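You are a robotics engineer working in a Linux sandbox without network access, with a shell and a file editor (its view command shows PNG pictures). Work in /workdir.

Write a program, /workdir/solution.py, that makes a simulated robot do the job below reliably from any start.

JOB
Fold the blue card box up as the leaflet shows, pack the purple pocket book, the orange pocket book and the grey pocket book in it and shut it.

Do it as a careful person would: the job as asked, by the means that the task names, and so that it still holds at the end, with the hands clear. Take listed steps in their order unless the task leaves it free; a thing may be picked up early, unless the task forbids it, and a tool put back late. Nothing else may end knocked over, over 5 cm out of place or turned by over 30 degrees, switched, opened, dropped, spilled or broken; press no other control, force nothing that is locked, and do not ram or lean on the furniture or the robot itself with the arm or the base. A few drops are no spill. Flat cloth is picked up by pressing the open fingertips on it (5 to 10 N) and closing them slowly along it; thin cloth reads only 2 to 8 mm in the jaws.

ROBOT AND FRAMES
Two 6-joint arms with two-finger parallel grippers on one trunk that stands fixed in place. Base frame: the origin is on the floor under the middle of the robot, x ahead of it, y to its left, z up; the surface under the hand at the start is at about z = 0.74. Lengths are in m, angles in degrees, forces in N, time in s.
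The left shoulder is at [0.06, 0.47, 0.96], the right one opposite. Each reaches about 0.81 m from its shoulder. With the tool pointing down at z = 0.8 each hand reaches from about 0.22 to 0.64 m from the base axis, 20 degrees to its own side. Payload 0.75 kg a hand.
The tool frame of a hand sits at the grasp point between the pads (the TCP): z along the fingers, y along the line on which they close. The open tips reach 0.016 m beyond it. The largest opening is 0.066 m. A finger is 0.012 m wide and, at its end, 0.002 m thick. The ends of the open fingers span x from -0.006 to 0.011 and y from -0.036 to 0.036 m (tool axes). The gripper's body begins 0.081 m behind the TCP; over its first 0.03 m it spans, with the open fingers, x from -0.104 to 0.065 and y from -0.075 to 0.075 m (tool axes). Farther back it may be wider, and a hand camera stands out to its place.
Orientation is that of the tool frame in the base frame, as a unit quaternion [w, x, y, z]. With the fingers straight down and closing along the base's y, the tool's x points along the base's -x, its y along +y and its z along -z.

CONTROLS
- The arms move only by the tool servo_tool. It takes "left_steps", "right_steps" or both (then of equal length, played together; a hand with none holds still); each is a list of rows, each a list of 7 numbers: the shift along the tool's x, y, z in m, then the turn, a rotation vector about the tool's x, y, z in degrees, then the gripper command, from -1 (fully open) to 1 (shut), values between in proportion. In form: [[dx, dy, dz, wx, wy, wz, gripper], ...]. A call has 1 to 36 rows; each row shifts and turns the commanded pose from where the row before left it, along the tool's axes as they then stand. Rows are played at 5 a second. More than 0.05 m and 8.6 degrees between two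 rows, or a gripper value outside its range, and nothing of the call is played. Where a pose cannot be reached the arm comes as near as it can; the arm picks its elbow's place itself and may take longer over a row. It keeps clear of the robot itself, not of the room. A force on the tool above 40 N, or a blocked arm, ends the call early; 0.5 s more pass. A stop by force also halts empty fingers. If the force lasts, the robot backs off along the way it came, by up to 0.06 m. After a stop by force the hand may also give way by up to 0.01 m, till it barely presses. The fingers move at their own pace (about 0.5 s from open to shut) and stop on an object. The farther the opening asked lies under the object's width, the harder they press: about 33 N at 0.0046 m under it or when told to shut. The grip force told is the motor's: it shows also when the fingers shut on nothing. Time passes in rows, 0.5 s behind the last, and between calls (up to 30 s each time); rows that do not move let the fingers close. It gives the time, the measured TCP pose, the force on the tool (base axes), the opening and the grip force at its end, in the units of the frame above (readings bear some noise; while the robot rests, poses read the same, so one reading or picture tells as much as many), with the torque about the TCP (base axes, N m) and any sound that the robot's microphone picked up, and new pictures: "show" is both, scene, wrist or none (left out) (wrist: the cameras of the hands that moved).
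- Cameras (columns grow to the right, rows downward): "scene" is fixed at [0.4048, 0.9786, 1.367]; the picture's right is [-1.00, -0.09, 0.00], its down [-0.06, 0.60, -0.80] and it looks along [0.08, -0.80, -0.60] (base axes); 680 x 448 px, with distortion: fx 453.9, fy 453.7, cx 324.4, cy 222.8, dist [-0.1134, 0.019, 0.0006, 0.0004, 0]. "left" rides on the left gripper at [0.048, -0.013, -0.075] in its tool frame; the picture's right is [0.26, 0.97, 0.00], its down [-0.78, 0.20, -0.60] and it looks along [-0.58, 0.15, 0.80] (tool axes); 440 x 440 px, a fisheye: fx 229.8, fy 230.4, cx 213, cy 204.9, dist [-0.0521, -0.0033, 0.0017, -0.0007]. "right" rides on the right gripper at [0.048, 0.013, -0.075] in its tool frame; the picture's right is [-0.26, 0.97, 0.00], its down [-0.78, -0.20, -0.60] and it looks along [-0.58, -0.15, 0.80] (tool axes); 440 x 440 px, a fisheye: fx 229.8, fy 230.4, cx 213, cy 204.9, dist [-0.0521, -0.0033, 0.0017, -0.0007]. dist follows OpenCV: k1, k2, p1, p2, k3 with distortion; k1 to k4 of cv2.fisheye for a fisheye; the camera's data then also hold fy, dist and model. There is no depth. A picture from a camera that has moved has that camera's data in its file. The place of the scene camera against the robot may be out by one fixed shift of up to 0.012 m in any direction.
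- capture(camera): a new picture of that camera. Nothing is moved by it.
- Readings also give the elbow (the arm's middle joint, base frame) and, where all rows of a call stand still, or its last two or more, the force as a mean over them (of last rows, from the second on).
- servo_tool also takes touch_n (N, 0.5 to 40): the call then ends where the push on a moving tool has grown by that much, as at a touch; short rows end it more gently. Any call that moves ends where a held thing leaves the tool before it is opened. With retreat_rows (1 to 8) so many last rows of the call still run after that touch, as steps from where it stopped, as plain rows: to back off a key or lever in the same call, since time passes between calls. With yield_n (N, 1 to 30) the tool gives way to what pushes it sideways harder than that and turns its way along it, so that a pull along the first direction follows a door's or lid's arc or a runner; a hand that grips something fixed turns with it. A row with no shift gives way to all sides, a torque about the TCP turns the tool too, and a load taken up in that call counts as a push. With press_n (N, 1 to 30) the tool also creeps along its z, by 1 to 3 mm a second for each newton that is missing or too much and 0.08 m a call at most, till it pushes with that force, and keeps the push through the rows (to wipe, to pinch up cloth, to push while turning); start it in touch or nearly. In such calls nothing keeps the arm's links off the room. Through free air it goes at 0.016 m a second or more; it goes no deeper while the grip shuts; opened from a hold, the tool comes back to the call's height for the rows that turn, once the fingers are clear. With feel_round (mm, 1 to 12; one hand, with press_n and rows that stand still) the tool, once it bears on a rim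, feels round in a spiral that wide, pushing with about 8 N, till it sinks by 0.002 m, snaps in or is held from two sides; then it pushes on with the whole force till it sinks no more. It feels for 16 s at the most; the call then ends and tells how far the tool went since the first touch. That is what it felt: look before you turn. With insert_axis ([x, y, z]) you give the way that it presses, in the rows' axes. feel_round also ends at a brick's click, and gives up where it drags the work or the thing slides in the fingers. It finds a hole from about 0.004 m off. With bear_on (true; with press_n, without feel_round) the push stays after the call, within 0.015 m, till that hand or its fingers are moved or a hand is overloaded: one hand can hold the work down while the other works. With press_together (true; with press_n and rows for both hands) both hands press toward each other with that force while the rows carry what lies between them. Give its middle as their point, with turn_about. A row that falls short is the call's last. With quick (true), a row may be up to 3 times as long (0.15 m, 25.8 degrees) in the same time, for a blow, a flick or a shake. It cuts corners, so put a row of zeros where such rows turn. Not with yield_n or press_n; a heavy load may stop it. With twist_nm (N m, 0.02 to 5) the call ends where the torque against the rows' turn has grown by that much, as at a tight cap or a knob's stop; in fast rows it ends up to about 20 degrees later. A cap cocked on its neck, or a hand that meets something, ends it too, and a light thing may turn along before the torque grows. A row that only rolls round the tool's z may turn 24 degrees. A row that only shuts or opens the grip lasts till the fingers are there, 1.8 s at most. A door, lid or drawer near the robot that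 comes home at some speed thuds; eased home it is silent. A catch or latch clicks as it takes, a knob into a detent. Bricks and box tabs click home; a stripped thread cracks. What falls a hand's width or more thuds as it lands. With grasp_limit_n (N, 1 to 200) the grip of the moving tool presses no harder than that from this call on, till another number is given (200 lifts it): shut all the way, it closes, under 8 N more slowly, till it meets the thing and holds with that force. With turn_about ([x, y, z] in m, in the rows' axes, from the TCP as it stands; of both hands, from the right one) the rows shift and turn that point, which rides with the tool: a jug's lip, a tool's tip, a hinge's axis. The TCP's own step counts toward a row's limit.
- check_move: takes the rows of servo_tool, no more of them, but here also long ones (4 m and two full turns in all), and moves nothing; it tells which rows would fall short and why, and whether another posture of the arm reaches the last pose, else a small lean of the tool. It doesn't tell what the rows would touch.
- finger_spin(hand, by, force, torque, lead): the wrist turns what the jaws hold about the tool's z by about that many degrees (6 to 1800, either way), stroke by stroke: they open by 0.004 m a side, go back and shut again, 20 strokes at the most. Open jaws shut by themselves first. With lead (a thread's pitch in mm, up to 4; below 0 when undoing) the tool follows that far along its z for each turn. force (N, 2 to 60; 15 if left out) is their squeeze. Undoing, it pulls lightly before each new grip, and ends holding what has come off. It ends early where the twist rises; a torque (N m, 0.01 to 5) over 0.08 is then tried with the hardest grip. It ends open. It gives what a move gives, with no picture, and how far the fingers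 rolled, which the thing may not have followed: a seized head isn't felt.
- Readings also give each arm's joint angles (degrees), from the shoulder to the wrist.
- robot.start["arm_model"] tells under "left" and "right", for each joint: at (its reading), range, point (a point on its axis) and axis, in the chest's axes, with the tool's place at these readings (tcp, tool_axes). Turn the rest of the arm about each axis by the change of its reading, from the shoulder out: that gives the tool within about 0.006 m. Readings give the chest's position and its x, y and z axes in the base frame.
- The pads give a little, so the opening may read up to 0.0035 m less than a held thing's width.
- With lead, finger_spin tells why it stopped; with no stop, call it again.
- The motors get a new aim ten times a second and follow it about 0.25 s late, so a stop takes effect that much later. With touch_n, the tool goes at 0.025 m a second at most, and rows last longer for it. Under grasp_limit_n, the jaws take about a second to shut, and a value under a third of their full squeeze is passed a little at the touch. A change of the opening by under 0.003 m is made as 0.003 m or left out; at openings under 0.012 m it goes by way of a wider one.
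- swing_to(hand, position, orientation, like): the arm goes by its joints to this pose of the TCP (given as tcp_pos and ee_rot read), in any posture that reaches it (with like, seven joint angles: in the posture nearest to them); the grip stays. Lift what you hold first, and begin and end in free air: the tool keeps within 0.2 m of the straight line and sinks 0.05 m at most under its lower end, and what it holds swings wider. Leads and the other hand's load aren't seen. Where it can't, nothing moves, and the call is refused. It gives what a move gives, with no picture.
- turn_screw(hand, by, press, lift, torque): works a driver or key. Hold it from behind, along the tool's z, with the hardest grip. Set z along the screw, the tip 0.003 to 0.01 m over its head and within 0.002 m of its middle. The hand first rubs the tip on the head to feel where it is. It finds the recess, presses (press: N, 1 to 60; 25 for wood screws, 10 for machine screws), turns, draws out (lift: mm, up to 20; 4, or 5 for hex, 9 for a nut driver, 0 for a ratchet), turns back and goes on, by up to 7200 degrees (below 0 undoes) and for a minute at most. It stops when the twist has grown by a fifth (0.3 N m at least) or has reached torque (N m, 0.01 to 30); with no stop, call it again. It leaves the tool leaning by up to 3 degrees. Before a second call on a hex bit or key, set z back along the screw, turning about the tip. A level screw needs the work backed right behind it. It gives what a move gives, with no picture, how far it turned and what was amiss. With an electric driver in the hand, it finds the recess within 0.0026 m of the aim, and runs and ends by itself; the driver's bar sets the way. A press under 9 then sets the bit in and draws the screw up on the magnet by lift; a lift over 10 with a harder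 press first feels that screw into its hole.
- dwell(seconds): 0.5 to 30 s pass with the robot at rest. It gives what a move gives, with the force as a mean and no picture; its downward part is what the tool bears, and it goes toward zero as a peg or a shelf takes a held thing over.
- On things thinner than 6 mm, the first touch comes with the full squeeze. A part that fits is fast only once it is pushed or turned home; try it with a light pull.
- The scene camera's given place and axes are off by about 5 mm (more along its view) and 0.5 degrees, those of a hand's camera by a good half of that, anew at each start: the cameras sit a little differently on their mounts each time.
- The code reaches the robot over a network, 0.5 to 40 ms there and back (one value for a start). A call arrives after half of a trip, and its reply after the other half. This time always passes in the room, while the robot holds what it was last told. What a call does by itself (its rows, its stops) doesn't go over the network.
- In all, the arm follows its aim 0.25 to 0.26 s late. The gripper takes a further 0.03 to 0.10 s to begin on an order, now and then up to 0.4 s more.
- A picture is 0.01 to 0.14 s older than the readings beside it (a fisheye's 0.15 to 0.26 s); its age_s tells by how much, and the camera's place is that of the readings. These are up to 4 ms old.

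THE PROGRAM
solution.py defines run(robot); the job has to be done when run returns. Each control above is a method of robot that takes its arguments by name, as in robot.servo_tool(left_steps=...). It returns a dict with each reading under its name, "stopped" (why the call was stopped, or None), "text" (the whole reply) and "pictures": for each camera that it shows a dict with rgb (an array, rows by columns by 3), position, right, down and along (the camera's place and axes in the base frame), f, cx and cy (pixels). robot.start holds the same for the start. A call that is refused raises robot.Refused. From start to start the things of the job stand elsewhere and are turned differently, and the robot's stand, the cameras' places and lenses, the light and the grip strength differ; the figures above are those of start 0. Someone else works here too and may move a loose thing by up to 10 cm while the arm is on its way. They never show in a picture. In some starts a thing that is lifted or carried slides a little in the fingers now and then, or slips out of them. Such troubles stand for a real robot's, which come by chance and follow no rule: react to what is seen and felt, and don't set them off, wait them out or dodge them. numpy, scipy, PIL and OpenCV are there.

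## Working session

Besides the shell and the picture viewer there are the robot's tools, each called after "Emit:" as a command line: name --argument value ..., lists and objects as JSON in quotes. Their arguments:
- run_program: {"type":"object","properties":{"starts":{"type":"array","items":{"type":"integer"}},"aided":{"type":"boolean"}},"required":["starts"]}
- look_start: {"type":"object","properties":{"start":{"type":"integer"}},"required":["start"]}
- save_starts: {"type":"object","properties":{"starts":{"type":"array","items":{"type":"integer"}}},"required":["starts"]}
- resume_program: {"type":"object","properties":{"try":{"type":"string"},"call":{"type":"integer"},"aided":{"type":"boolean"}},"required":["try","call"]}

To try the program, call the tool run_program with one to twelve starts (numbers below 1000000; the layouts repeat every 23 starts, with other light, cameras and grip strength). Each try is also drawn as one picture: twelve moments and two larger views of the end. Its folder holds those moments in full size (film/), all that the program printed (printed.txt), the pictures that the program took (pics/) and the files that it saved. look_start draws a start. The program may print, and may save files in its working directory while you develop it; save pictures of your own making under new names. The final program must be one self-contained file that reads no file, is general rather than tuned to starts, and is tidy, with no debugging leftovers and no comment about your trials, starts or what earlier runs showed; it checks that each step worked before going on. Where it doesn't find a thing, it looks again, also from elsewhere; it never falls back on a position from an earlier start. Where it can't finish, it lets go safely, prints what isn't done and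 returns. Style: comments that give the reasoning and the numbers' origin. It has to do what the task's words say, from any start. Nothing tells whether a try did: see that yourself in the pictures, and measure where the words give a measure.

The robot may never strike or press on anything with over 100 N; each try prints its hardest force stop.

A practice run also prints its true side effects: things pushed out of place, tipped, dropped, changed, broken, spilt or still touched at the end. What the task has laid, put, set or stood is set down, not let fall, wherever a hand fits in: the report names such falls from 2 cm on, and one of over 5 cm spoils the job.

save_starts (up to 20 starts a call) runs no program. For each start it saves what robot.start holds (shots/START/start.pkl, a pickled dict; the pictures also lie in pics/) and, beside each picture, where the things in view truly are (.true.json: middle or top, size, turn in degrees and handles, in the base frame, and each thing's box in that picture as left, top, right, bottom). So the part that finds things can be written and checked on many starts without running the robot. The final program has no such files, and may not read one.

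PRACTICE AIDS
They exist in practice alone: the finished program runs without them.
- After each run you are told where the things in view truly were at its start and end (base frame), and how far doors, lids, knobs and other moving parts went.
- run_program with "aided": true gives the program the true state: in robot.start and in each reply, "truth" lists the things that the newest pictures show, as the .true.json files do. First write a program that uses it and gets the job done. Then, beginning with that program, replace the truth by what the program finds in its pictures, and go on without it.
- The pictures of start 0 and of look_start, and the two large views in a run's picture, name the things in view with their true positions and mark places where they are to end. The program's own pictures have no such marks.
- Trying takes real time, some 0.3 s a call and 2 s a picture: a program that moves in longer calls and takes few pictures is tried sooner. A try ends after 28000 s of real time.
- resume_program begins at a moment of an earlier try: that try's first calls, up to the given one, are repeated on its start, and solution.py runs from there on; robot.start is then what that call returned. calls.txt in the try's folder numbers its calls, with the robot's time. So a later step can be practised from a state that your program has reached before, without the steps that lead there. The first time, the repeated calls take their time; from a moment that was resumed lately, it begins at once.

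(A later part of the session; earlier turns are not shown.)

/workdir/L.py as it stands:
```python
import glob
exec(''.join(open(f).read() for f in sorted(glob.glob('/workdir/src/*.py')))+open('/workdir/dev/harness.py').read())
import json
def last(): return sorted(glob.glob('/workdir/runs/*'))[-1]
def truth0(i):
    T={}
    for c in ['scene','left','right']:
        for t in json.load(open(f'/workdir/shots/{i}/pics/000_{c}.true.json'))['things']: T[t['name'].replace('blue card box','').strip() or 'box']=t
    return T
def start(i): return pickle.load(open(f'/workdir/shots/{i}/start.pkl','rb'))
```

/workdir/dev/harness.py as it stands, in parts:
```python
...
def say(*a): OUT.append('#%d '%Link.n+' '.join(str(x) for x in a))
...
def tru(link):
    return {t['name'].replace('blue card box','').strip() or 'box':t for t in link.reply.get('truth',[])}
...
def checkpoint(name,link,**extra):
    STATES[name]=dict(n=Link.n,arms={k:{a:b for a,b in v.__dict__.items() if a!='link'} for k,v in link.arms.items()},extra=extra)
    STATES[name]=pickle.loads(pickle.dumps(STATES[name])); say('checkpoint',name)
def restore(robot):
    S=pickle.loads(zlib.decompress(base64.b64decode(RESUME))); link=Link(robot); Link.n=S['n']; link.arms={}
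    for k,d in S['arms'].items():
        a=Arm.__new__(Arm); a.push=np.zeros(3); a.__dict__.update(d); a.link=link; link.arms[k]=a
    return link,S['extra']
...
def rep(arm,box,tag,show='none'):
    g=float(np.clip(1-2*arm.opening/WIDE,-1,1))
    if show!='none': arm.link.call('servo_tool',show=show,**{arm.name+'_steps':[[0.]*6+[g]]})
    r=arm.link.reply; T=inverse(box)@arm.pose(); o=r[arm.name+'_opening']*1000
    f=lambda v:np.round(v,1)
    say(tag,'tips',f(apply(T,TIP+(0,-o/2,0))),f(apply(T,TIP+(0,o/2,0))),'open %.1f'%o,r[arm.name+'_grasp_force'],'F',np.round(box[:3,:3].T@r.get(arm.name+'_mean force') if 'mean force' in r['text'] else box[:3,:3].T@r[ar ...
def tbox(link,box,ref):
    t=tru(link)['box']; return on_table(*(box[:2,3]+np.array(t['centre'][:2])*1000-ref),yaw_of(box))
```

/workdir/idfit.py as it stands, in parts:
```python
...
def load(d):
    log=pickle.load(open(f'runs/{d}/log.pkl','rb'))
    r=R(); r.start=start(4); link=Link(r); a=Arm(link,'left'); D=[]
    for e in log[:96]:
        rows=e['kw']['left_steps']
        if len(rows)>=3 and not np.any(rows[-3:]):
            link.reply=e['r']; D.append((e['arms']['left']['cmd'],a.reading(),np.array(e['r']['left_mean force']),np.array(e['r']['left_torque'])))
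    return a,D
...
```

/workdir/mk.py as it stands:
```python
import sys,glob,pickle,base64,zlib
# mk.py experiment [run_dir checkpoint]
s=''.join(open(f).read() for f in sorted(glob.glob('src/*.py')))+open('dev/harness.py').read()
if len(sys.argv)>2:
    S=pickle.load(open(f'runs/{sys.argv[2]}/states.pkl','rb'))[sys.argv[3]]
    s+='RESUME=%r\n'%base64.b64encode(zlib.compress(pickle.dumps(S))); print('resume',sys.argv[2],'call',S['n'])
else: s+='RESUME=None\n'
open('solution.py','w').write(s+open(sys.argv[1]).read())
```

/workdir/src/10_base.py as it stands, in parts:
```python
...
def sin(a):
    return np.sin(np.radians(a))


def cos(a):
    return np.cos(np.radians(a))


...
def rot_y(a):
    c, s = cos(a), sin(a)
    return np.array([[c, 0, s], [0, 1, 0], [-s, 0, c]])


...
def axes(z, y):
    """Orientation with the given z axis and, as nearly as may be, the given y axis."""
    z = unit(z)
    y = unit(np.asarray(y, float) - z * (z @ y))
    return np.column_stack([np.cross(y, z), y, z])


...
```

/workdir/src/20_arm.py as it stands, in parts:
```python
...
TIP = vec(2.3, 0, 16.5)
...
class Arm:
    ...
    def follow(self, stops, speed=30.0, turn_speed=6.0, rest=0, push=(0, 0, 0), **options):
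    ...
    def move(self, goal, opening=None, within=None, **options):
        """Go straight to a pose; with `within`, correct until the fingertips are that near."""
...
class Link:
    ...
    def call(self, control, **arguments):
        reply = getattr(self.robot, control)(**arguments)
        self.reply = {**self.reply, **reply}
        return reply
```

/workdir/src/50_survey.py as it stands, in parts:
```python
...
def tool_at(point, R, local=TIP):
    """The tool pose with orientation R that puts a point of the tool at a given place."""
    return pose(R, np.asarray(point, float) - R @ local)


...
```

Emit:
resume_program --try "007_start4" --call 16 --aided true

```text
start 4: the program ran to its end; ended at 78 s after 35 calls; force stops 0; side effects: none; picture: runs/020_start4/film.png
truly, at the start (base frame, m): blue card box middle [0.367, 0.157, 0.741], turned -74.0 degrees; purple pocket book middle [0.413, -0.101, 0.748], turned 72.0 degrees; blue card box inside top [0.369, 0.157, 0.743], turned -74.0 degrees; orange pocket book middle [0.335, -0.221, 0.748], turned 152.0 degrees; grey pocket book middle [0.337, -0.456, 0.748], turned 105.0 degrees; blue card box right front ear middle [0.318, 0.006, 0.741], turned to -0.0 degrees (shut 90.0, open 0.0); blue card box right side middle [0.404, 0.031, 0.741], turned to 0.0 degrees (shut 90.0, open 0.0); blue card box front wall middle [0.283, 0.132, 0.741], turned to -0.0 degrees (shut 90.0, open 0.0); blue card box wall top middle [0.256, 0.124, 0.741], turned to -0.0 degrees (shut 90.0, open 0.0); blue card box inner wall middle [0.231, 0.117, 0.741], turned to -0.0 degrees (shut 90.0, open 0.0); blue card box right back ear middle [0.488, 0.056, 0.741], turned to 0.0 degrees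 (shut 90.0, open 0.0); blue card box back wall middle [0.452, 0.182, 0.741], turned to -0.0 degrees (shut 90.0, open 0.0); blue card box left front ear middle [0.244, 0.257, 0.741], turned to -0.0 degrees (shut 90.0, open 0.0); blue card box left side middle [0.33, 0.282, 0.741], turned to 0.0 degrees (shut 90.0, open 0.0); letter i block middle [0.245, -0.217, 0.752], turned -88.0 degrees; blue card box right lid wing middle [0.568, 0.091, 0.741], turned to 0.0 degrees (shut 90.0, open 0.0)
truly, at the end (base frame, m): blue card box middle [0.372, 0.161, 0.742], turned -74.0 degrees; purple pocket book middle [0.413, -0.101, 0.748], turned 72.0 degrees; blue card box inside top [0.374, 0.161, 0.743], turned -74.0 degrees; orange pocket book middle [0.335, -0.221, 0.748], turned 152.0 degrees; grey pocket book middle [0.337, -0.456, 0.748], turned 105.0 degrees; blue card box left side middle [0.337, 0.286, 0.747], turned to 13.0 degrees (shut 90.0, open 0.0); blue card box left front ear middle [0.251, 0.262, 0.747], turned to 0.0 degrees (shut 90.0, open 0.0); blue card box left back ear middle [0.422, 0.309, 0.747], turned to 0.0 degrees (shut 90.0, open 0.0); blue card box front wall middle [0.287, 0.137, 0.742], turned to 0.1 degrees (shut 90.0, open 0.0); blue card box back wall middle [0.457, 0.185, 0.742], turned to 0.0 degrees (shut 90.0, open 0.0); blue card box wall top middle [0.261, 0.13, 0.742], turned to -0.0 degrees (shut 90.0, open 0.0); blue card box inner wall middle [0.235, 0.122, 0.742], turned to -0.0 degrees (shut 90.0, open 0.0); blue card box left lid wing middle [0.508, 0.323, 0.742], turned to 0.0 degrees (shut 90.0, open 0.0); blue card box lid middle [0.537, 0.207, 0.742], turned to -0.0 degrees (shut 90.0, open 0.0); blue card box right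 side middle [0.407, 0.035, 0.744], turned to 6.2 degrees (shut 90.0, open 0.0); blue card box right front ear middle [0.321, 0.011, 0.744], turned to 0.0 degrees (shut 90.0, open 0.0)
truly, parts that move: blue card box right front ear turns from 90 (shut) to 0 (open) degrees: -0 at the start, -0 to -0 on the way, 0 at the end; blue card box right side turns from 90 (shut) to 0 (open) degrees: 0 at the start, 0 to 24 on the way, 6.2 at the end; blue card box front wall turns from 90 (shut) to 0 (open) degrees: -0 at the start, -0 to 0.1 on the way, 0.1 at the end; blue card box wall top turns from 90 (shut) to 0 (open) degrees: -0 at the start, -0 to -0 on the way, -0 at the end; blue card box inner wall turns from 90 (shut) to 0 (open) degrees: -0 at the start, -0 to -0 on the way, -0 at the end; blue card box right back ear turns from 90 (shut) to 0 (open) degrees: 0 at the start, 0 to 0 on the way, 0 at the end; blue card box back wall turns from 90 (shut) to 0 (open) degrees: -0 at the start, -0 to -0 on the way, 0 at the end; blue card box left front ear turns from 90 (shut) to 0 (open) degrees: -0 at the start, -0 to -0 on the way, 0 at the end
```

```bash
cd /workdir && cat $(ls -d runs/*|tail -1)/out.txt
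```

```text
#21 above tips [161.4   0.2   3.8] [97.4  0.3  6. ] open 64.0 0.1 F [12.  4. -4.]  | box [0.367, 0.157, 0.741] -74 tilt 0 
#23 push tips [160.4  -1.1  -0. ] [96.8 -1.1  2.8] open 63.6 0.1 F [ 8.  4. 23.]  | box [0.367, 0.157, 0.741] -74 tilt 0 
#25 o tips [150.   -2.5   0.1] [94.3 -2.1  2.8] open 55.8 9.4 F [11.  3. 17.]  | box [0.366, 0.161, 0.741] -74 tilt 0 
#26 phi3 tips [147.   -3.1   5.1] [92.4 -2.6  3.1] open 54.6 8.3 F [11.  3. 21.] RS=5.8 | box [0.365, 0.163, 0.741] -74 tilt 0 
#26 [-0.13  0.73 -0.02]
#27 phi8 tips [144.5  -3.7   9.4] [90.8 -3.1  2.9] open 54.0 8.8 F [11.  3. 21.] RS=11.2 | box [0.364, 0.165, 0.741] -74 tilt 0 
#27 [-0.08  0.74 -0.09]
#28 phi14 tips [141.   -4.1  15.2] [89.3 -3.4  3.3] open 53.1 8.6 F [ 9.  2. 23.] RS=17.8 | box [0.364, 0.167, 0.741] -75 tilt 0 
#28 [-0.07  0.83 -0.12]
#29 phi20 tips [136.9  -4.9  20.1] [87.8 -4.2  3.2] open 51.9 8.0 F [ 7.  2. 23.] RS=24 | box [0.363, 0.169, 0.741] -75 tilt 0 
#29 [ 0.05  0.56 -0.07]
#30 phi26 tips [106.1  -3.6   9.3] [92.4 -3.7  3.2] open 15.0 0.1 F [-5. -2. 25.] RS=6.2 | box [0.364, 0.166, 0.741] -74 tilt 0 
#30 [-0.15  0.3  -0.09]
#31 open tips [144.1  -0.7  39.7] [90.  -0.4  5.6] open 64.0 0.0 F [ 6.  3. -4.] RS=6.2 | box [0.364, 0.173, 0.741] -75 tilt 0 
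#33 later tips [133.1  -1.1  93.9] [78.8 -1.  60. ] open 64.0 0.0 F [ 6.  3. -4.] RS=6.2 | box [0.364, 0.173, 0.741] -75 tilt 0 
#37 above tips [-96.5   0.    5.8] [-160.5    0.1    3.2] open 64.0 0.1 F [1. 1. 2.] RS=6.2 | box [0.364, 0.173, 0.741] -75 tilt 0 
#39 push tips [-96.6  -1.    2.4] [-160.7   -0.5   -0.4] open 64.2 0.7 F [ 2.  0. 22.] RS=6.2 | box [0.364, 0.173, 0.741] -75 tilt 0 
#41 o tips [-97.3  -0.8   2.6] [-155.5   -0.4    0.6] open 58.2 9.2 F [-8. -4. 22.] LS=0.7 RS=6.2 | box [0.363, 0.174, 0.741] -75 tilt 0 
#42 phi3 tips [-97.2  -0.9   2.5] [-155.1   -0.5    5.7] open 58.0 8.2 F [-9. -5. 20.] LS=7.2 RS=6.2 | box [0.364, 0.174, 0.741] -75 tilt 0 
#42 [ 0.03 -0.68 -0.07]
#43 phi8 tips [-96.8  -0.9   2.7] [-153.8   -0.3   10.8] open 57.6 8.5 F [-10.  -4.  20.] LS=13.4 RS=6.2 | box [0.364, 0.174, 0.741] -75 tilt 0 
#43 [-0.03 -0.66 -0.07]
#44 phi14 tips [-95.6   0.2   3. ] [-150.3    0.6   16.5] open 56.3 8.0 F [-11.  -5.  20.] LS=19.8 RS=6.2 | box [0.365, 0.172, 0.741] -75 tilt 0 
#44 [-0.05 -0.54 -0.04]
#45 phi20 tips [-94.7   0.5   3.2] [-147.     1.1   22.1] open 55.6 8.9 F [-12.  -5.  21.] LS=27 RS=6.2 | box [0.365, 0.171, 0.741] -75 tilt 0 
#45 [-0.1  -0.46 -0.11]
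#46 phi26 tips [-93.    1.2   3.2] [-142.2    1.7   27.4] open 54.8 7.6 F [-12.  -4.  20.] LS=33.9 RS=6.2 | box [0.367, 0.169, 0.741] -75 tilt 0 
#46 [-0.1  -0.38 -0.08]
#47 phi32 tips [-93.4   0.8   4.1] [-125.4    0.8   23.6] open 37.5 0.1 F [-7. -2. 11.] LS=13 RS=6.2 | box [0.367, 0.169, 0.741] -75 tilt 0 
#47 [-0.07  0.03  0.03]
#48 phi40 tips [-96.4  -2.8   6.5] [-96.4  -2.8   6.5] open 0.0 9.8 F [-5. -2.  2.] LS=13 RS=6.2 | box [0.366, 0.168, 0.742] -75 tilt 0 
#48 [ 0.03 -0.17 -0.01]
#49 open tips [-86.6   0.2   6.8] [-129.1    0.1   54.6] open 64.0 0.0 F [-5. -3.  2.] LS=13 RS=6.2 | box [0.372, 0.161, 0.742] -74 tilt 0 
#51 later tips [-80.3   0.1  60.1] [-122.8    0.   107.9] open 64.0 0.0 F [ 0.  0. -4.] LS=13 RS=6.2 | box [0.372, 0.161, 0.742] -74 tilt 0 
#51 checkpoint lifted
```

```bash
cd /workdir && python3 - <<'EOF'
from L import *
log=pickle.load(open('runs/020_start4/log.pkl','rb'))
for e in log:
    if e['n'] in (28,29,30,45,46,47):
        print(e['n'],e['arms']['left']['all']['heading'],e['r']['left_joint angles'],e['r']['stopped'])
        print((np.array(e['kw']['left_steps'])[:-2,:3]*1000).round(1).tolist())
print([e['r']['text'] for e in log if e['n']==30][0][:200])
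EOF
```

```text
28 [-1. -1.  1.  1. -1. -1.] [49.1, 44.7, 0.0, 80.2, 8.5, 43.9, 59.8] None
[[2.8, 3.5, -0.4], [-0.4, 0.3, -0.4], [-0.4, 0.3, -0.4], [-0.4, 0.3, -0.4], [-0.4, 0.2, -0.4]]
29 [-1. -1.  1.  1. -1. -1.] [47.9, 41.5, 0.0, 87.5, 15.3, 34.9, 52.8] None
[[3.0, 3.8, -1.0], [-0.4, 0.2, -0.3], [-0.4, 0.1, -0.3], [-0.4, 0.1, -0.3], [-0.4, 0.0, -0.3]]
30 [-1. -1.  1.  1. -1. -1.] [45.9, 39.5, 0.0, 94.9, 26.7, 27.4, 41.2] None
[[3.7, 4.0, -1.3], [-0.6, -0.1, -0.3], [-0.6, -0.1, -0.3], [-0.6, -0.2, -0.3], [-0.7, -0.3, -0.3]]
45 [ 1.  1. -1. -1.  1.  1.] [40.5, 29.7, 0.0, 111.9, -13.0, 56.0, 65.9] None
[[-0.4, 0.4, -0.1], [0.0, -1.3, -0.8], [0.1, -1.3, -0.8], [0.1, -1.3, -0.8], [0.1, -1.2, -0.9]]
46 [ 1.  1. -1. -1.  1.  1.] [42.3, 33.3, 0.0, 106.4, -14.7, 63.9, 68.1] None
[[-0.7, 0.8, 0.2], [0.1, -1.3, -0.9], [0.2, -1.3, -0.9], [0.2, -1.3, -0.9], [0.2, -1.2, -0.9]]
47 [ 1.  1. -1. -1.  1.  1.] [44.2, 37.5, 0.0, 100.7, -15.9, 70.5, 70.5] None
[[-1.1, -0.1, 0.0], [0.4, -1.4, -1.1], [0.4, -1.4, -1.1], [0.4, -1.3, -1.1]]
clock: 47.0
left_tcp_pos: [0.3927, 0.0673, 0.7612]
left_ee_rot: [0.017, -0.147, 0.967, -0.206]
left_contact_force: [-4.1, 6.1, 23.8]
left_mean force: [-3.27, 4.6, 24.64]
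left_torque: [0.24, 0.23, -0.0
```

```bash
cd /workdir && cat > dev/e11.py <<'EOF'
def main(robot):
    link,ex=restore(robot); L=link.arms['left']; box=ex['box']
    def H(x,z,a,off=0): return box@tool_at((-x,0,z),rot_y(a-90)@axes(-Z,-X),TIP+(0,off,0))
    def G(th,r,a,off=0): return H(106.5+r*cos(th),1.5+r*sin(th),a,off)
    L.move(G(70,110,70),40); L.move(H(170,20,33,20),speed=15); L.move(H(162,3.5,33,20),speed=3,within=0.5); rep(L,box,'pre')
    L.follow([(H(141.5,3.5,33,20),None)],speed=3); rep(L,box,'under')
    L.follow([(H(141.5,4,35,5),10)],speed=3); rep(L,box,'closing')
    L.follow([(G(13,35.5,36),0)],rest=2); rep(L,box,'closed')
    L.follow([(G(38,35.5,38),0)],speed=3,rest=2); rep(L,box,'grip','both'); checkpoint('grip',link,box=box)
    if link.reply['left_opening']<0.0005: return
    for top in (60,90,110,135):
        th0=max(38,tru(link)['left side']['now'])
        for th in np.linspace(th0,top,3)[1:]: L.follow([(G(t,35.5,t),0) for t in np.linspace(th0,th,4)[1:]],turn_speed=3,rest=3); th0=th; rep(L,box,'th%d'%th)
        L.follow([(G(top,35.5,top),25)],rest=2); L.follow([(G(top-25,35.5,top-25),40)],rest=2); rep(L,box,'released'); link.call('dwell',seconds=10); rep(L,box,'later')
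        t=max(38,tru(link)['left side']['now']); L.move(G(t,35.5,t)); L.follow([(G(t,35.5,t),0)],rest=3)
    link.call('capture',camera='scene')
EOF
python3 mk.py dev/e11.py 020_start4 lifted
```

```text
resume 020_start4 call 51
```

Emit:
resume_program --try "020_start4" --call 51 --aided true

```text
start 4: the program ran to its end; ended at 193 s after 40 calls; force stops 0; side effects: book box left side is still touched; picture: runs/021_start4/film.png
truly, at the start (base frame, m): blue card box middle [0.367, 0.157, 0.741], turned -74.0 degrees; purple pocket book middle [0.413, -0.101, 0.748], turned 72.0 degrees; blue card box inside top [0.369, 0.157, 0.743], turned -74.0 degrees; orange pocket book middle [0.335, -0.221, 0.748], turned 152.0 degrees; grey pocket book middle [0.337, -0.456, 0.748], turned 105.0 degrees; blue card box right front ear middle [0.318, 0.006, 0.741], turned to -0.0 degrees (shut 90.0, open 0.0); blue card box right side middle [0.404, 0.031, 0.741], turned to 0.0 degrees (shut 90.0, open 0.0); blue card box front wall middle [0.283, 0.132, 0.741], turned to -0.0 degrees (shut 90.0, open 0.0); blue card box wall top middle [0.256, 0.124, 0.741], turned to -0.0 degrees (shut 90.0, open 0.0); blue card box inner wall middle [0.231, 0.117, 0.741], turned to -0.0 degrees (shut 90.0, open 0.0); blue card box right back ear middle [0.488, 0.056, 0.741], turned to 0.0 degrees (shut 90.0, open 0.0); blue card box back wall middle [0.452, 0.182, 0.741], turned to -0.0 degrees (shut 90.0, open 0.0); blue card box left front ear middle [0.244, 0.257, 0.741], turned to -0.0 degrees (shut 90.0, open 0.0); blue card box left side middle [0.33, 0.282, 0.741], turned to 0.0 degrees (shut 90.0, open 0.0); letter i block middle [0.245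, -0.217, 0.752], turned -88.0 degrees; blue card box right lid wing middle [0.568, 0.091, 0.741], turned to 0.0 degrees (shut 90.0, open 0.0)
truly, at the end (base frame, m): blue card box middle [0.378, 0.15, 0.742], turned -73.0 degrees; purple pocket book middle [0.413, -0.101, 0.748], turned 72.0 degrees; blue card box inside top [0.379, 0.15, 0.743], turned -73.0 degrees; orange pocket book middle [0.335, -0.221, 0.748], turned 152.0 degrees; grey pocket book middle [0.337, -0.456, 0.748], turned 105.0 degrees; blue card box left side middle [0.34, 0.272, 0.753], turned to 27.9 degrees (shut 90.0, open 0.0); blue card box left back ear middle [0.424, 0.298, 0.753], turned to 0.0 degrees (shut 90.0, open 0.0); blue card box left front ear middle [0.254, 0.246, 0.753], turned to 0.0 degrees (shut 90.0, open 0.0); blue card box left lid wing middle [0.509, 0.315, 0.742], turned to 0.3 degrees (shut 90.0, open 0.0); blue card box back wall middle [0.462, 0.176, 0.742], turned to -0.0 degrees (shut 90.0, open 0.0); blue card box front wall middle [0.293, 0.124, 0.742], turned to 0.0 degrees (shut 90.0, open 0.0); blue card box wall top middle [0.267, 0.116, 0.742], turned to -0.0 degrees (shut 90.0, open 0.0); blue card box inner wall middle [0.241, 0.108, 0.742], turned to -0.0 degrees (shut 90.0, open 0.0); blue card box lid middle [0.541, 0.2, 0.741], turned to 0.0 degrees (shut 90.0, open 0.0); blue card box right side middle [0.416, 0.025, 0.744], turned to 6.2 degrees (shut 90.0, open 0.0); blue card box lid flap middle [0.617, 0.223, 0.741], turned to 0.0 degrees (shut 90.0, open 0.0)
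truly, parts that move: blue card box right front ear turns from 90 (shut) to 0 (open) degrees: -0 at the start, -0 to -0 on the way, 0 at the end; blue card box right side turns from 90 (shut) to 0 (open) degrees: 0 at the start, 0 to 24 on the way, 6.2 at the end; blue card box front wall turns from 90 (shut) to 0 (open) degrees: -0 at the start, -0 to 0.1 on the way, 0 at the end; blue card box wall top turns from 90 (shut) to 0 (open) degrees: -0 at the start, -0 to -0 on the way, -0 at the end; blue card box inner wall turns from 90 (shut) to 0 (open) degrees: -0 at the start, -0 to -0 on the way, -0 at the end; blue card box right back ear turns from 90 (shut) to 0 (open) degrees: 0 at the start, 0 to 0 on the way, 0 at the end; blue card box back wall turns from 90 (shut) to 0 (open) degrees: -0 at the start, -0 to 0.1 on the way, -0 at the end; blue card box left front ear turns from 90 (shut) to 0 (open) degrees: -0 at the start, -0 to -0 on the way, 0 at the end
```

```bash
cd /workdir && cat $(ls -d runs/*|tail -1)/out.txt
```

```text
#57 pre tips [-140.     0.3   37.2] [-161.7    0.2    3.6] open 40.0 0.0 F [ 0.  1. -6.] LS=13 RS=6.2 | box [0.372, 0.161, 0.742] -74 tilt 0 
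#58 under tips [-120.     0.3   37.9] [-141.7    0.2    4.3] open 40.0 0.1 F [-1. -2. -4.] LS=13 RS=6.2 | box [0.372, 0.161, 0.742] -74 tilt 0 
#59 closing tips [-134.5    0.    12.5] [-140.3   -0.     4.2] open 10.2 0.1 F [-0. -2.  4.] LS=13.5 RS=6.2 | box [0.373, 0.158, 0.742] -74 tilt 0 
#60 closed tips [-136.5    0.8   15.3] [-138.6    0.8   12.3] open 3.7 32.9 F [2. 2. 0.] LS=23 RS=6.2 | box [0.373, 0.16, 0.741] -74 tilt 0 
#62 grip tips [-133.    -0.5   25.3] [-134.2   -0.4   23.8] open 1.9 33.0 F [ 1.  3. -5.] LS=35.7 RS=6.2 | box [0.372, 0.16, 0.743] -74 tilt 1 
#62 checkpoint grip
#63 th49 tips [-128.4    0.5   30.3] [-129.9    0.5   29. ] open 1.9 33.5 F [-1.  0. -3.] LS=46.9 RS=6.2 | box [0.373, 0.16, 0.743] -74 tilt 1 
#64 th60 tips [-122.9    1.4   34.4] [-124.6    1.4   33.4] open 1.9 33.2 F [-1.  0. -3.] LS=57.8 RS=6.2 | box [0.374, 0.16, 0.743] -74 tilt 1 
#66 released tips [-123.8   -0.8   39.2] [-146.8   -0.9    6.6] open 39.9 0.1 F [1. 1. 2.] LS=26.8 RS=6.2 | box [0.379, 0.148, 0.742] -74 tilt 0 
#67 later tips [-123.8   -0.8   39.2] [-146.8   -0.9    6.6] open 39.9 0.2 F [1. 2. 2.] LS=26.8 RS=6.2 | box [0.379, 0.148, 0.742] -74 tilt 0 
#70 th64 tips [-121.9   -0.3   32.8] [-121.9   -0.3   32.8] open 0.0 26.5 F [-0.  0. -4.] LS=23.3 RS=6.2 | box [0.379, 0.147, 0.742] -74 tilt 0 
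#71 th90 tips [-105.5    1.2   37.7] [-105.5    1.2   37.7] open 0.0 25.7 F [-4. -3.  1.] LS=23.3 RS=6.2 | box [0.379, 0.147, 0.742] -74 tilt 0 
#73 released tips [-104.     1.6   42.4] [-140.4    1.5   25.7] open 40.0 0.1 F [ 3.  3. -4.] LS=23.3 RS=6.2 | box [0.379, 0.147, 0.742] -74 tilt 0 
#74 later tips [-104.     1.6   42.4] [-140.4    1.5   25.7] open 40.0 0.1 F [ 3.  3. -3.] LS=23.3 RS=6.2 | box [0.379, 0.147, 0.742] -74 tilt 0 
#77 th74 tips [-115.7    1.    36.3] [-115.7    1.    36.3] open 0.0 24.2 F [-3. -3.  1.] LS=23.3 RS=6.2 | box [0.379, 0.147, 0.742] -74 tilt 0 
#78 th110 tips [-93.9   1.3  35.2] [-93.9   1.3  35.2] open 0.0 24.8 F [-4. -2.  1.] LS=23.3 RS=6.2 | box [0.379, 0.147, 0.742] -74 tilt 0 
#80 released tips [-89.8   2.7  39. ] [-129.7    2.8   35.3] open 40.0 0.2 F [ 4.  3. -3.] LS=23.3 RS=6.2 | box [0.379, 0.147, 0.742] -74 tilt 0 
#81 later tips [-89.8   2.7  39.1] [-129.7    2.8   35.4] open 40.0 0.0 F [ 4.  3. -3.] LS=23.3 RS=6.2 | box [0.379, 0.147, 0.742] -74 tilt 0 
#84 th86 tips [-109.3    0.5   36. ] [-109.3    0.5   36. ] open 0.0 25.6 F [-4. -3.  1.] LS=23.3 RS=6.2 | box [0.379, 0.147, 0.742] -74 tilt 0 
#85 th135 tips [-81.8   1.6  25.2] [-81.8   1.6  25.2] open 0.0 26.0 F [-6. -3.  2.] LS=23.3 RS=6.2 | box [0.379, 0.147, 0.742] -74 tilt 0 
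#87 released tips [-76.    2.2  27.3] [-113.6    2.    40.9] open 40.0 0.1 F [ 5.  3. -3.] LS=23.3 RS=6.2 | box [0.379, 0.147, 0.742] -74 tilt 0 
#88 later tips [-76.    2.2  27.3] [-113.6    2.    40.9] open 40.0 0.1 F [ 6.  3. -3.] LS=23.3 RS=6.2 | box [0.379, 0.147, 0.742] -74 tilt 0 
```

```bash
cd /workdir && cat > dev/e11.py <<'EOF'
def main(robot):
    link,ex=restore(robot); L=link.arms['left']; box=ex['box']
    def H(x,z,a,off=0): return box@tool_at((-x,0,z),rot_y(a-90)@axes(-Z,-X),TIP+(0,off,0))
    def G(th,r,a,off=0): return H(106.5+r*cos(th),1.5+r*sin(th),a,off)
    th0=38
    for th in (70,90,110,125,140):
        L.follow([(G(t,32,t),0) for t in np.linspace(th0,th,4)[1:]],turn_speed=4,rest=3); th0=th; rep(L,box,'th%d'%th); say((box[:3,:3].T@link.reply['left_torque']).round(2))
    L.follow([(G(140,32,140,-30),60)],speed=10,rest=3); rep(L,box,'released')
    L.move(G(110,100,120)); rep(L,box,'away','scene')
    link.call('dwell',seconds=30); rep(L,box,'later')
    box=tbox(link,ex['box'],(372,161)); checkpoint('up',link,box=box)
    t=tru(link)['left side']['now']
    L.move(G(t,70,t),20); L.move(G(t,28,t),speed=8); L.follow([(G(t,28,t),0)],rest=3); rep(L,box,'regrip')
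    L.follow([(G(u,27,u),0) for u in np.linspace(t,140,8)[1:]],turn_speed=4,rest=3); rep(L,box,'140')
    link.call('dwell',seconds=30); rep(L,box,'held')
    L.follow([(G(140,27,140,-30),60)],speed=10,rest=3); rep(L,box,'released')
    L.move(G(110,100,120)); rep(L,box,'away','scene')
EOF
python3 mk.py dev/e11.py 021_start4 grip
```

```text
resume 021_start4 call 62
```

Emit:
resume_program --try "021_start4" --call 62 --aided true

```text
start 4: the program ran to its end; ended at 188 s after 17 calls; force stops 0; side effects: none; picture: runs/022_start4/film.png
truly, at the start (base frame, m): blue card box middle [0.367, 0.157, 0.741], turned -74.0 degrees; purple pocket book middle [0.413, -0.101, 0.748], turned 72.0 degrees; blue card box inside top [0.369, 0.157, 0.743], turned -74.0 degrees; orange pocket book middle [0.335, -0.221, 0.748], turned 152.0 degrees; grey pocket book middle [0.337, -0.456, 0.748], turned 105.0 degrees; blue card box right front ear middle [0.318, 0.006, 0.741], turned to -0.0 degrees (shut 90.0, open 0.0); blue card box right side middle [0.404, 0.031, 0.741], turned to 0.0 degrees (shut 90.0, open 0.0); blue card box front wall middle [0.283, 0.132, 0.741], turned to -0.0 degrees (shut 90.0, open 0.0); blue card box wall top middle [0.256, 0.124, 0.741], turned to -0.0 degrees (shut 90.0, open 0.0); blue card box inner wall middle [0.231, 0.117, 0.741], turned to -0.0 degrees (shut 90.0, open 0.0); blue card box right back ear middle [0.488, 0.056, 0.741], turned to 0.0 degrees (shut 90.0, open 0.0); blue card box back wall middle [0.452, 0.182, 0.741], turned to -0.0 degrees (shut 90.0, open 0.0); blue card box left front ear middle [0.244, 0.257, 0.741], turned to -0.0 degrees (shut 90.0, open 0.0); blue card box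 left side middle [0.33, 0.282, 0.741], turned to 0.0 degrees (shut 90.0, open 0.0); letter i block middle [0.245, -0.217, 0.752], turned -88.0 degrees; blue card box right lid wing middle [0.568, 0.091, 0.741], turned to 0.0 degrees (shut 90.0, open 0.0)
truly, at the end (base frame, m): blue card box middle [0.38, 0.143, 0.742], turned -73.0 degrees; purple pocket book middle [0.413, -0.101, 0.748], turned 72.0 degrees; blue card box inside top [0.381, 0.143, 0.743], turned -73.0 degrees; orange pocket book middle [0.335, -0.221, 0.748], turned 152.0 degrees; grey pocket book middle [0.337, -0.456, 0.748], turned 105.0 degrees; blue card box left side middle [0.348, 0.248, 0.765], turned to 82.6 degrees (shut 90.0, open 0.0); blue card box left back ear middle [0.431, 0.273, 0.765], turned to -0.5 degrees (shut 90.0, open 0.0); blue card box left front ear middle [0.261, 0.221, 0.765], turned to -0.5 degrees (shut 90.0, open 0.0); blue card box back wall middle [0.464, 0.169, 0.742], turned to -0.0 degrees (shut 90.0, open 0.0); blue card box front wall middle [0.295, 0.117, 0.742], turned to 0.2 degrees (shut 90.0, open 0.0); blue card box wall top middle [0.269, 0.109, 0.742], turned to -0.0 degrees (shut 90.0, open 0.0); blue card box inner wall middle [0.243, 0.101, 0.742], turned to -0.0 degrees (shut 90.0, open 0.0); blue card box left lid wing middle [0.511, 0.308, 0.742], turned to 0.1 degrees (shut 90.0, open 0.0); blue card box lid middle [0.543, 0.193, 0.741], turned to 0.0 degrees (shut 90.0, open 0.0); blue card box right side middle [0.418, 0.018, 0.744], turned to 6.2 degrees (shut 90.0, open 0.0); blue card box right back ear middle [0.502, 0.044, 0.744], turned to 0.1 degrees (shut 90.0, open 0.0)
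truly, parts that move: blue card box right front ear turns from 90 (shut) to 0 (open) degrees: -0 at the start, -0 to -0 on the way, 0 at the end; blue card box right side turns from 90 (shut) to 0 (open) degrees: 0 at the start, 0 to 6.2 on the way, 6.2 at the end; blue card box front wall turns from 90 (shut) to 0 (open) degrees: -0 at the start, -0 to 0.2 on the way, 0.2 at the end; blue card box wall top turns from 90 (shut) to 0 (open) degrees: -0 at the start, -0 to -0 on the way, -0 at the end; blue card box inner wall turns from 90 (shut) to 0 (open) degrees: -0 at the start, -0 to -0 on the way, -0 at the end; blue card box right back ear turns from 90 (shut) to 0 (open) degrees: 0 at the start, 0 to 0.1 on the way, 0.1 at the end; blue card box back wall turns from 90 (shut) to 0 (open) degrees: -0 at the start, -0 to 0.1 on the way, -0 at the end; blue card box left front ear turns from 90 (shut) to 0 (open) degrees: -0 at the start, -5.9 to -0 on the way, -0.5 at the end
```

```bash
cd /workdir && cat $(ls -d runs/*|tail -1)/out.txt
```

```text
#63 th70 tips [-115.1    1.4   33.9] [-116.9    1.4   33.3] open 1.9 33.2 F [-0. -1. -2.] LS=68.2 RS=6.2 | box [0.375, 0.158, 0.742] -74 tilt 0 
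#63 [ 0.1  -0.2   0.05]
#64 th90 tips [-102.7    1.6   36.2] [-104.6    1.6   36.2] open 1.9 33.4 F [-3. -3.  4.] LS=88 RS=6.2 | box [0.376, 0.157, 0.741] -73 tilt 0 
#64 [ 0.13 -0.31  0.03]
#65 th110 tips [-90.8   2.   34.4] [-92.6   2.   35. ] open 1.9 33.1 F [-2. -2.  6.] LS=108.1 RS=6.2 | box [0.376, 0.158, 0.742] -73 tilt 0 
#65 [-0.19 -0.23  0.09]
#66 th125 tips [-83.    2.1  30. ] [-84.5   2.1  31.1] open 1.8 33.1 F [-3. -2.  6.] LS=123.7 RS=6.2 | box [0.376, 0.158, 0.741] -73 tilt 0 
#66 [-0.02 -0.2   0.01]
#67 th140 tips [-78.4   1.7  24.3] [-79.6   1.7  25.8] open 1.9 32.6 F [-4. -2.  6.] LS=137.9 RS=6.2 LFE=-3.9 LBE=-3.9 | box [0.375, 0.16, 0.741] -73 tilt 0 
#67 [-0.15 -0.19  0.12]
#68 released tips [-80.8   1.9  22.2] [-119.5    1.5   67.7] open 59.7 0.0 F [ 7.  3. -4.] LS=73 RS=6.2 LFE=-0.9 LBE=-0.9 | box [0.379, 0.149, 0.742] -73 tilt 0 
#70 away tips [-45.8   1.4  81. ] [-97.6   1.3 110.8] open 59.7 0.0 F [ 7.  4. -2.] LS=73 RS=6.2 LFE=-0.9 LBE=-0.9 | box [0.379, 0.149, 0.742] -73 tilt 0 
#71 later tips [-45.9   1.3  81. ] [-97.7   1.2 110.8] open 59.7 0.1 F [ 7.  3. -2.] LS=73 RS=6.2 LFE=-0.9 LBE=-0.9 | box [0.379, 0.149, 0.742] -73 tilt 0 
#71 checkpoint up
#74 regrip tips [-113.3    2.1   29.1] [-115.     2.1   28.6] open 1.8 32.7 F [-4. -3.  5.] LS=73.1 RS=6.2 LFE=-0.9 LBE=-0.9 | box [0.38, 0.148, 0.742] -73 tilt 0 
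#75 140 tips [-83.1   2.6  20.3] [-84.3   2.6  21.7] open 1.9 33.4 F [-6. -3.  7.] LS=138.3 RS=6.2 LFE=-4.5 LBE=-4.6 | box [0.379, 0.147, 0.741] -73 tilt 0 
#76 held tips [-83.1   2.5  20.1] [-84.4   2.5  21.6] open 1.9 32.9 F [-1. -0.  4.] LS=138.6 RS=6.2 LFE=-5.9 LBE=-6 | box [0.379, 0.147, 0.741] -73 tilt 0 
#77 released tips [-86.    0.8  19.2] [-124.8    0.1   65.5] open 60.4 0.0 F [ 8.  3. -4.] LS=82.6 RS=6.2 LFE=-0.5 LBE=-0.5 | box [0.38, 0.143, 0.742] -73 tilt 0 
#79 away tips [-47.2   0.7  81. ] [-99.4   0.1 111.3] open 60.4 0.1 F [ 8.  3. -2.] LS=82.6 RS=6.2 LFE=-0.5 LBE=-0.5 | box [0.38, 0.143, 0.742] -73 tilt 0 
```

```bash
cd /workdir && cat > dev/e11.py <<'EOF'
def main(robot):
    link,ex=restore(robot); L=link.arms['left']; box=ex['box']
    def H(x,z,a,off=0): return box@tool_at((-x,0,z),rot_y(a-90)@axes(-Z,-X),TIP+(0,off,0))
    def G(th,r,a,off=0): return H(106.5+r*cos(th),1.5+r*sin(th),a,off)
    t=73; L.move(G(t,70,t),20)
    for top,hold in ((140,0),(140,0),(140,10),(140,30),(140,60),(140,120),(140,240)):
        box=tbox(link,ex['box'],(379,149))
        L.move(G(t,28,t),speed=8); L.follow([(G(t,28,t),0)],rest=3)
        L.follow([(G(u,27,u),0) for u in np.linspace(t,top,8)[1:]],turn_speed=6); a=tru(link)['left side']['now']; t0=time.time()
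        for k in range(0,hold,30): link.call('dwell',seconds=min(30,hold))
        t0=time.time()-t0
        L.follow([(G(u,27,u),0) for u in np.linspace(top,t+8,6)[1:]],turn_speed=6)
        L.follow([(G(t+8,28,t+8),30)],rest=3); t=tru(link)['left side']['now']; say(top,a,hold,'->',t,'real',t0)
    for k in range(4): link.call('dwell',seconds=30); say(tru(link)['left side']['now'])
EOF
python3 mk.py dev/e11.py 022_start4 up
```

```text
resume 022_start4 call 71
```

Emit:
resume_program --try "022_start4" --call 71 --aided true

```text
start 4: the program ran to its end; ended at 803 s after 56 calls; force stops 0; side effects: none; picture: runs/023_start4/film.png
truly, at the start (base frame, m): blue card box middle [0.367, 0.157, 0.741], turned -74.0 degrees; purple pocket book middle [0.413, -0.101, 0.748], turned 72.0 degrees; blue card box inside top [0.369, 0.157, 0.743], turned -74.0 degrees; orange pocket book middle [0.335, -0.221, 0.748], turned 152.0 degrees; grey pocket book middle [0.337, -0.456, 0.748], turned 105.0 degrees; blue card box right front ear middle [0.318, 0.006, 0.741], turned to -0.0 degrees (shut 90.0, open 0.0); blue card box right side middle [0.404, 0.031, 0.741], turned to 0.0 degrees (shut 90.0, open 0.0); blue card box front wall middle [0.283, 0.132, 0.741], turned to -0.0 degrees (shut 90.0, open 0.0); blue card box wall top middle [0.256, 0.124, 0.741], turned to -0.0 degrees (shut 90.0, open 0.0); blue card box inner wall middle [0.231, 0.117, 0.741], turned to -0.0 degrees (shut 90.0, open 0.0); blue card box right back ear middle [0.488, 0.056, 0.741], turned to 0.0 degrees (shut 90.0, open 0.0); blue card box back wall middle [0.452, 0.182, 0.741], turned to -0.0 degrees (shut 90.0, open 0.0); blue card box left front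 ear middle [0.244, 0.257, 0.741], turned to -0.0 degrees (shut 90.0, open 0.0); blue card box left side middle [0.33, 0.282, 0.741], turned to 0.0 degrees (shut 90.0, open 0.0); letter i block middle [0.245, -0.217, 0.752], turned -88.0 degrees; blue card box right lid wing middle [0.568, 0.091, 0.741], turned to 0.0 degrees (shut 90.0, open 0.0)
truly, at the end (base frame, m): blue card box middle [0.384, 0.147, 0.742], turned -74.0 degrees; purple pocket book middle [0.413, -0.101, 0.748], turned 72.0 degrees; blue card box inside top [0.386, 0.147, 0.743], turned -74.0 degrees; orange pocket book middle [0.335, -0.221, 0.748], turned 152.0 degrees; grey pocket book middle [0.337, -0.456, 0.748], turned 105.0 degrees; blue card box left side middle [0.353, 0.252, 0.765], turned to 82.7 degrees (shut 90.0, open 0.0); blue card box left back ear middle [0.437, 0.277, 0.765], turned to -1.0 degrees (shut 90.0, open 0.0); blue card box left front ear middle [0.267, 0.227, 0.765], turned to -1.0 degrees (shut 90.0, open 0.0); blue card box back wall middle [0.469, 0.172, 0.742], turned to -0.0 degrees (shut 90.0, open 0.0); blue card box front wall middle [0.3, 0.122, 0.742], turned to 0.3 degrees (shut 90.0, open 0.0); blue card box wall top middle [0.273, 0.114, 0.742], turned to -0.0 degrees (shut 90.0, open 0.0); blue card box left lid wing middle [0.517, 0.311, 0.742], turned to 0.1 degrees (shut 90.0, open 0.0); blue card box inner wall middle [0.248, 0.107, 0.742], turned to -0.0 degrees (shut 90.0, open 0.0); blue card box lid middle [0.549, 0.195, 0.742], turned to -0.0 degrees (shut 90.0, open 0.0); blue card box right side middle [0.421, 0.022, 0.744], turned to 6.3 degrees (shut 90.0, open 0.0); blue card box right back ear middle [0.505, 0.047, 0.744], turned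 to 0.1 degrees (shut 90.0, open 0.0)
truly, parts that move: blue card box right front ear turns from 90 (shut) to 0 (open) degrees: -0 at the start, -0 to -0 on the way, -0 at the end; blue card box right side turns from 90 (shut) to 0 (open) degrees: 0 at the start, 0 to 6.3 on the way, 6.3 at the end; blue card box front wall turns from 90 (shut) to 0 (open) degrees: -0 at the start, -0 to 0.4 on the way, 0.3 at the end; blue card box wall top turns from 90 (shut) to 0 (open) degrees: -0 at the start, -0 to -0 on the way, -0 at the end; blue card box inner wall turns from 90 (shut) to 0 (open) degrees: -0 at the start, -0 to -0 on the way, -0 at the end; blue card box right back ear turns from 90 (shut) to 0 (open) degrees: 0 at the start, 0 to 0.2 on the way, 0.1 at the end; blue card box back wall turns from 90 (shut) to 0 (open) degrees: -0 at the start, -0.3 to 0.2 on the way, -0 at the end; blue card box left front ear turns from 90 (shut) to 0 (open) degrees: -0 at the start, -6.2 to -0 on the way, -1 at the end
```

```bash
cd /workdir; cat $(ls -d runs/*|tail -1)/out.txt
```

```text
#77 140 137.9 0 -> 75.3 real 2.86102294921875e-06
#82 140 138.0 0 -> 77.0 real 3.0994415283203125e-06
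#88 140 138.0 10 -> 82.6 real 10.964660167694092
#94 140 137.8 30 -> 82.6 real 30.986600399017334
#101 140 138.1 60 -> 82.6 real 64.12432289123535
#110 140 138.0 120 -> 82.6 real 124.76674103736877
#123 140 138.1 240 -> 82.7 real 260.49448823928833
#124 82.7
#125 82.7
#126 82.7
#127 82.7
```

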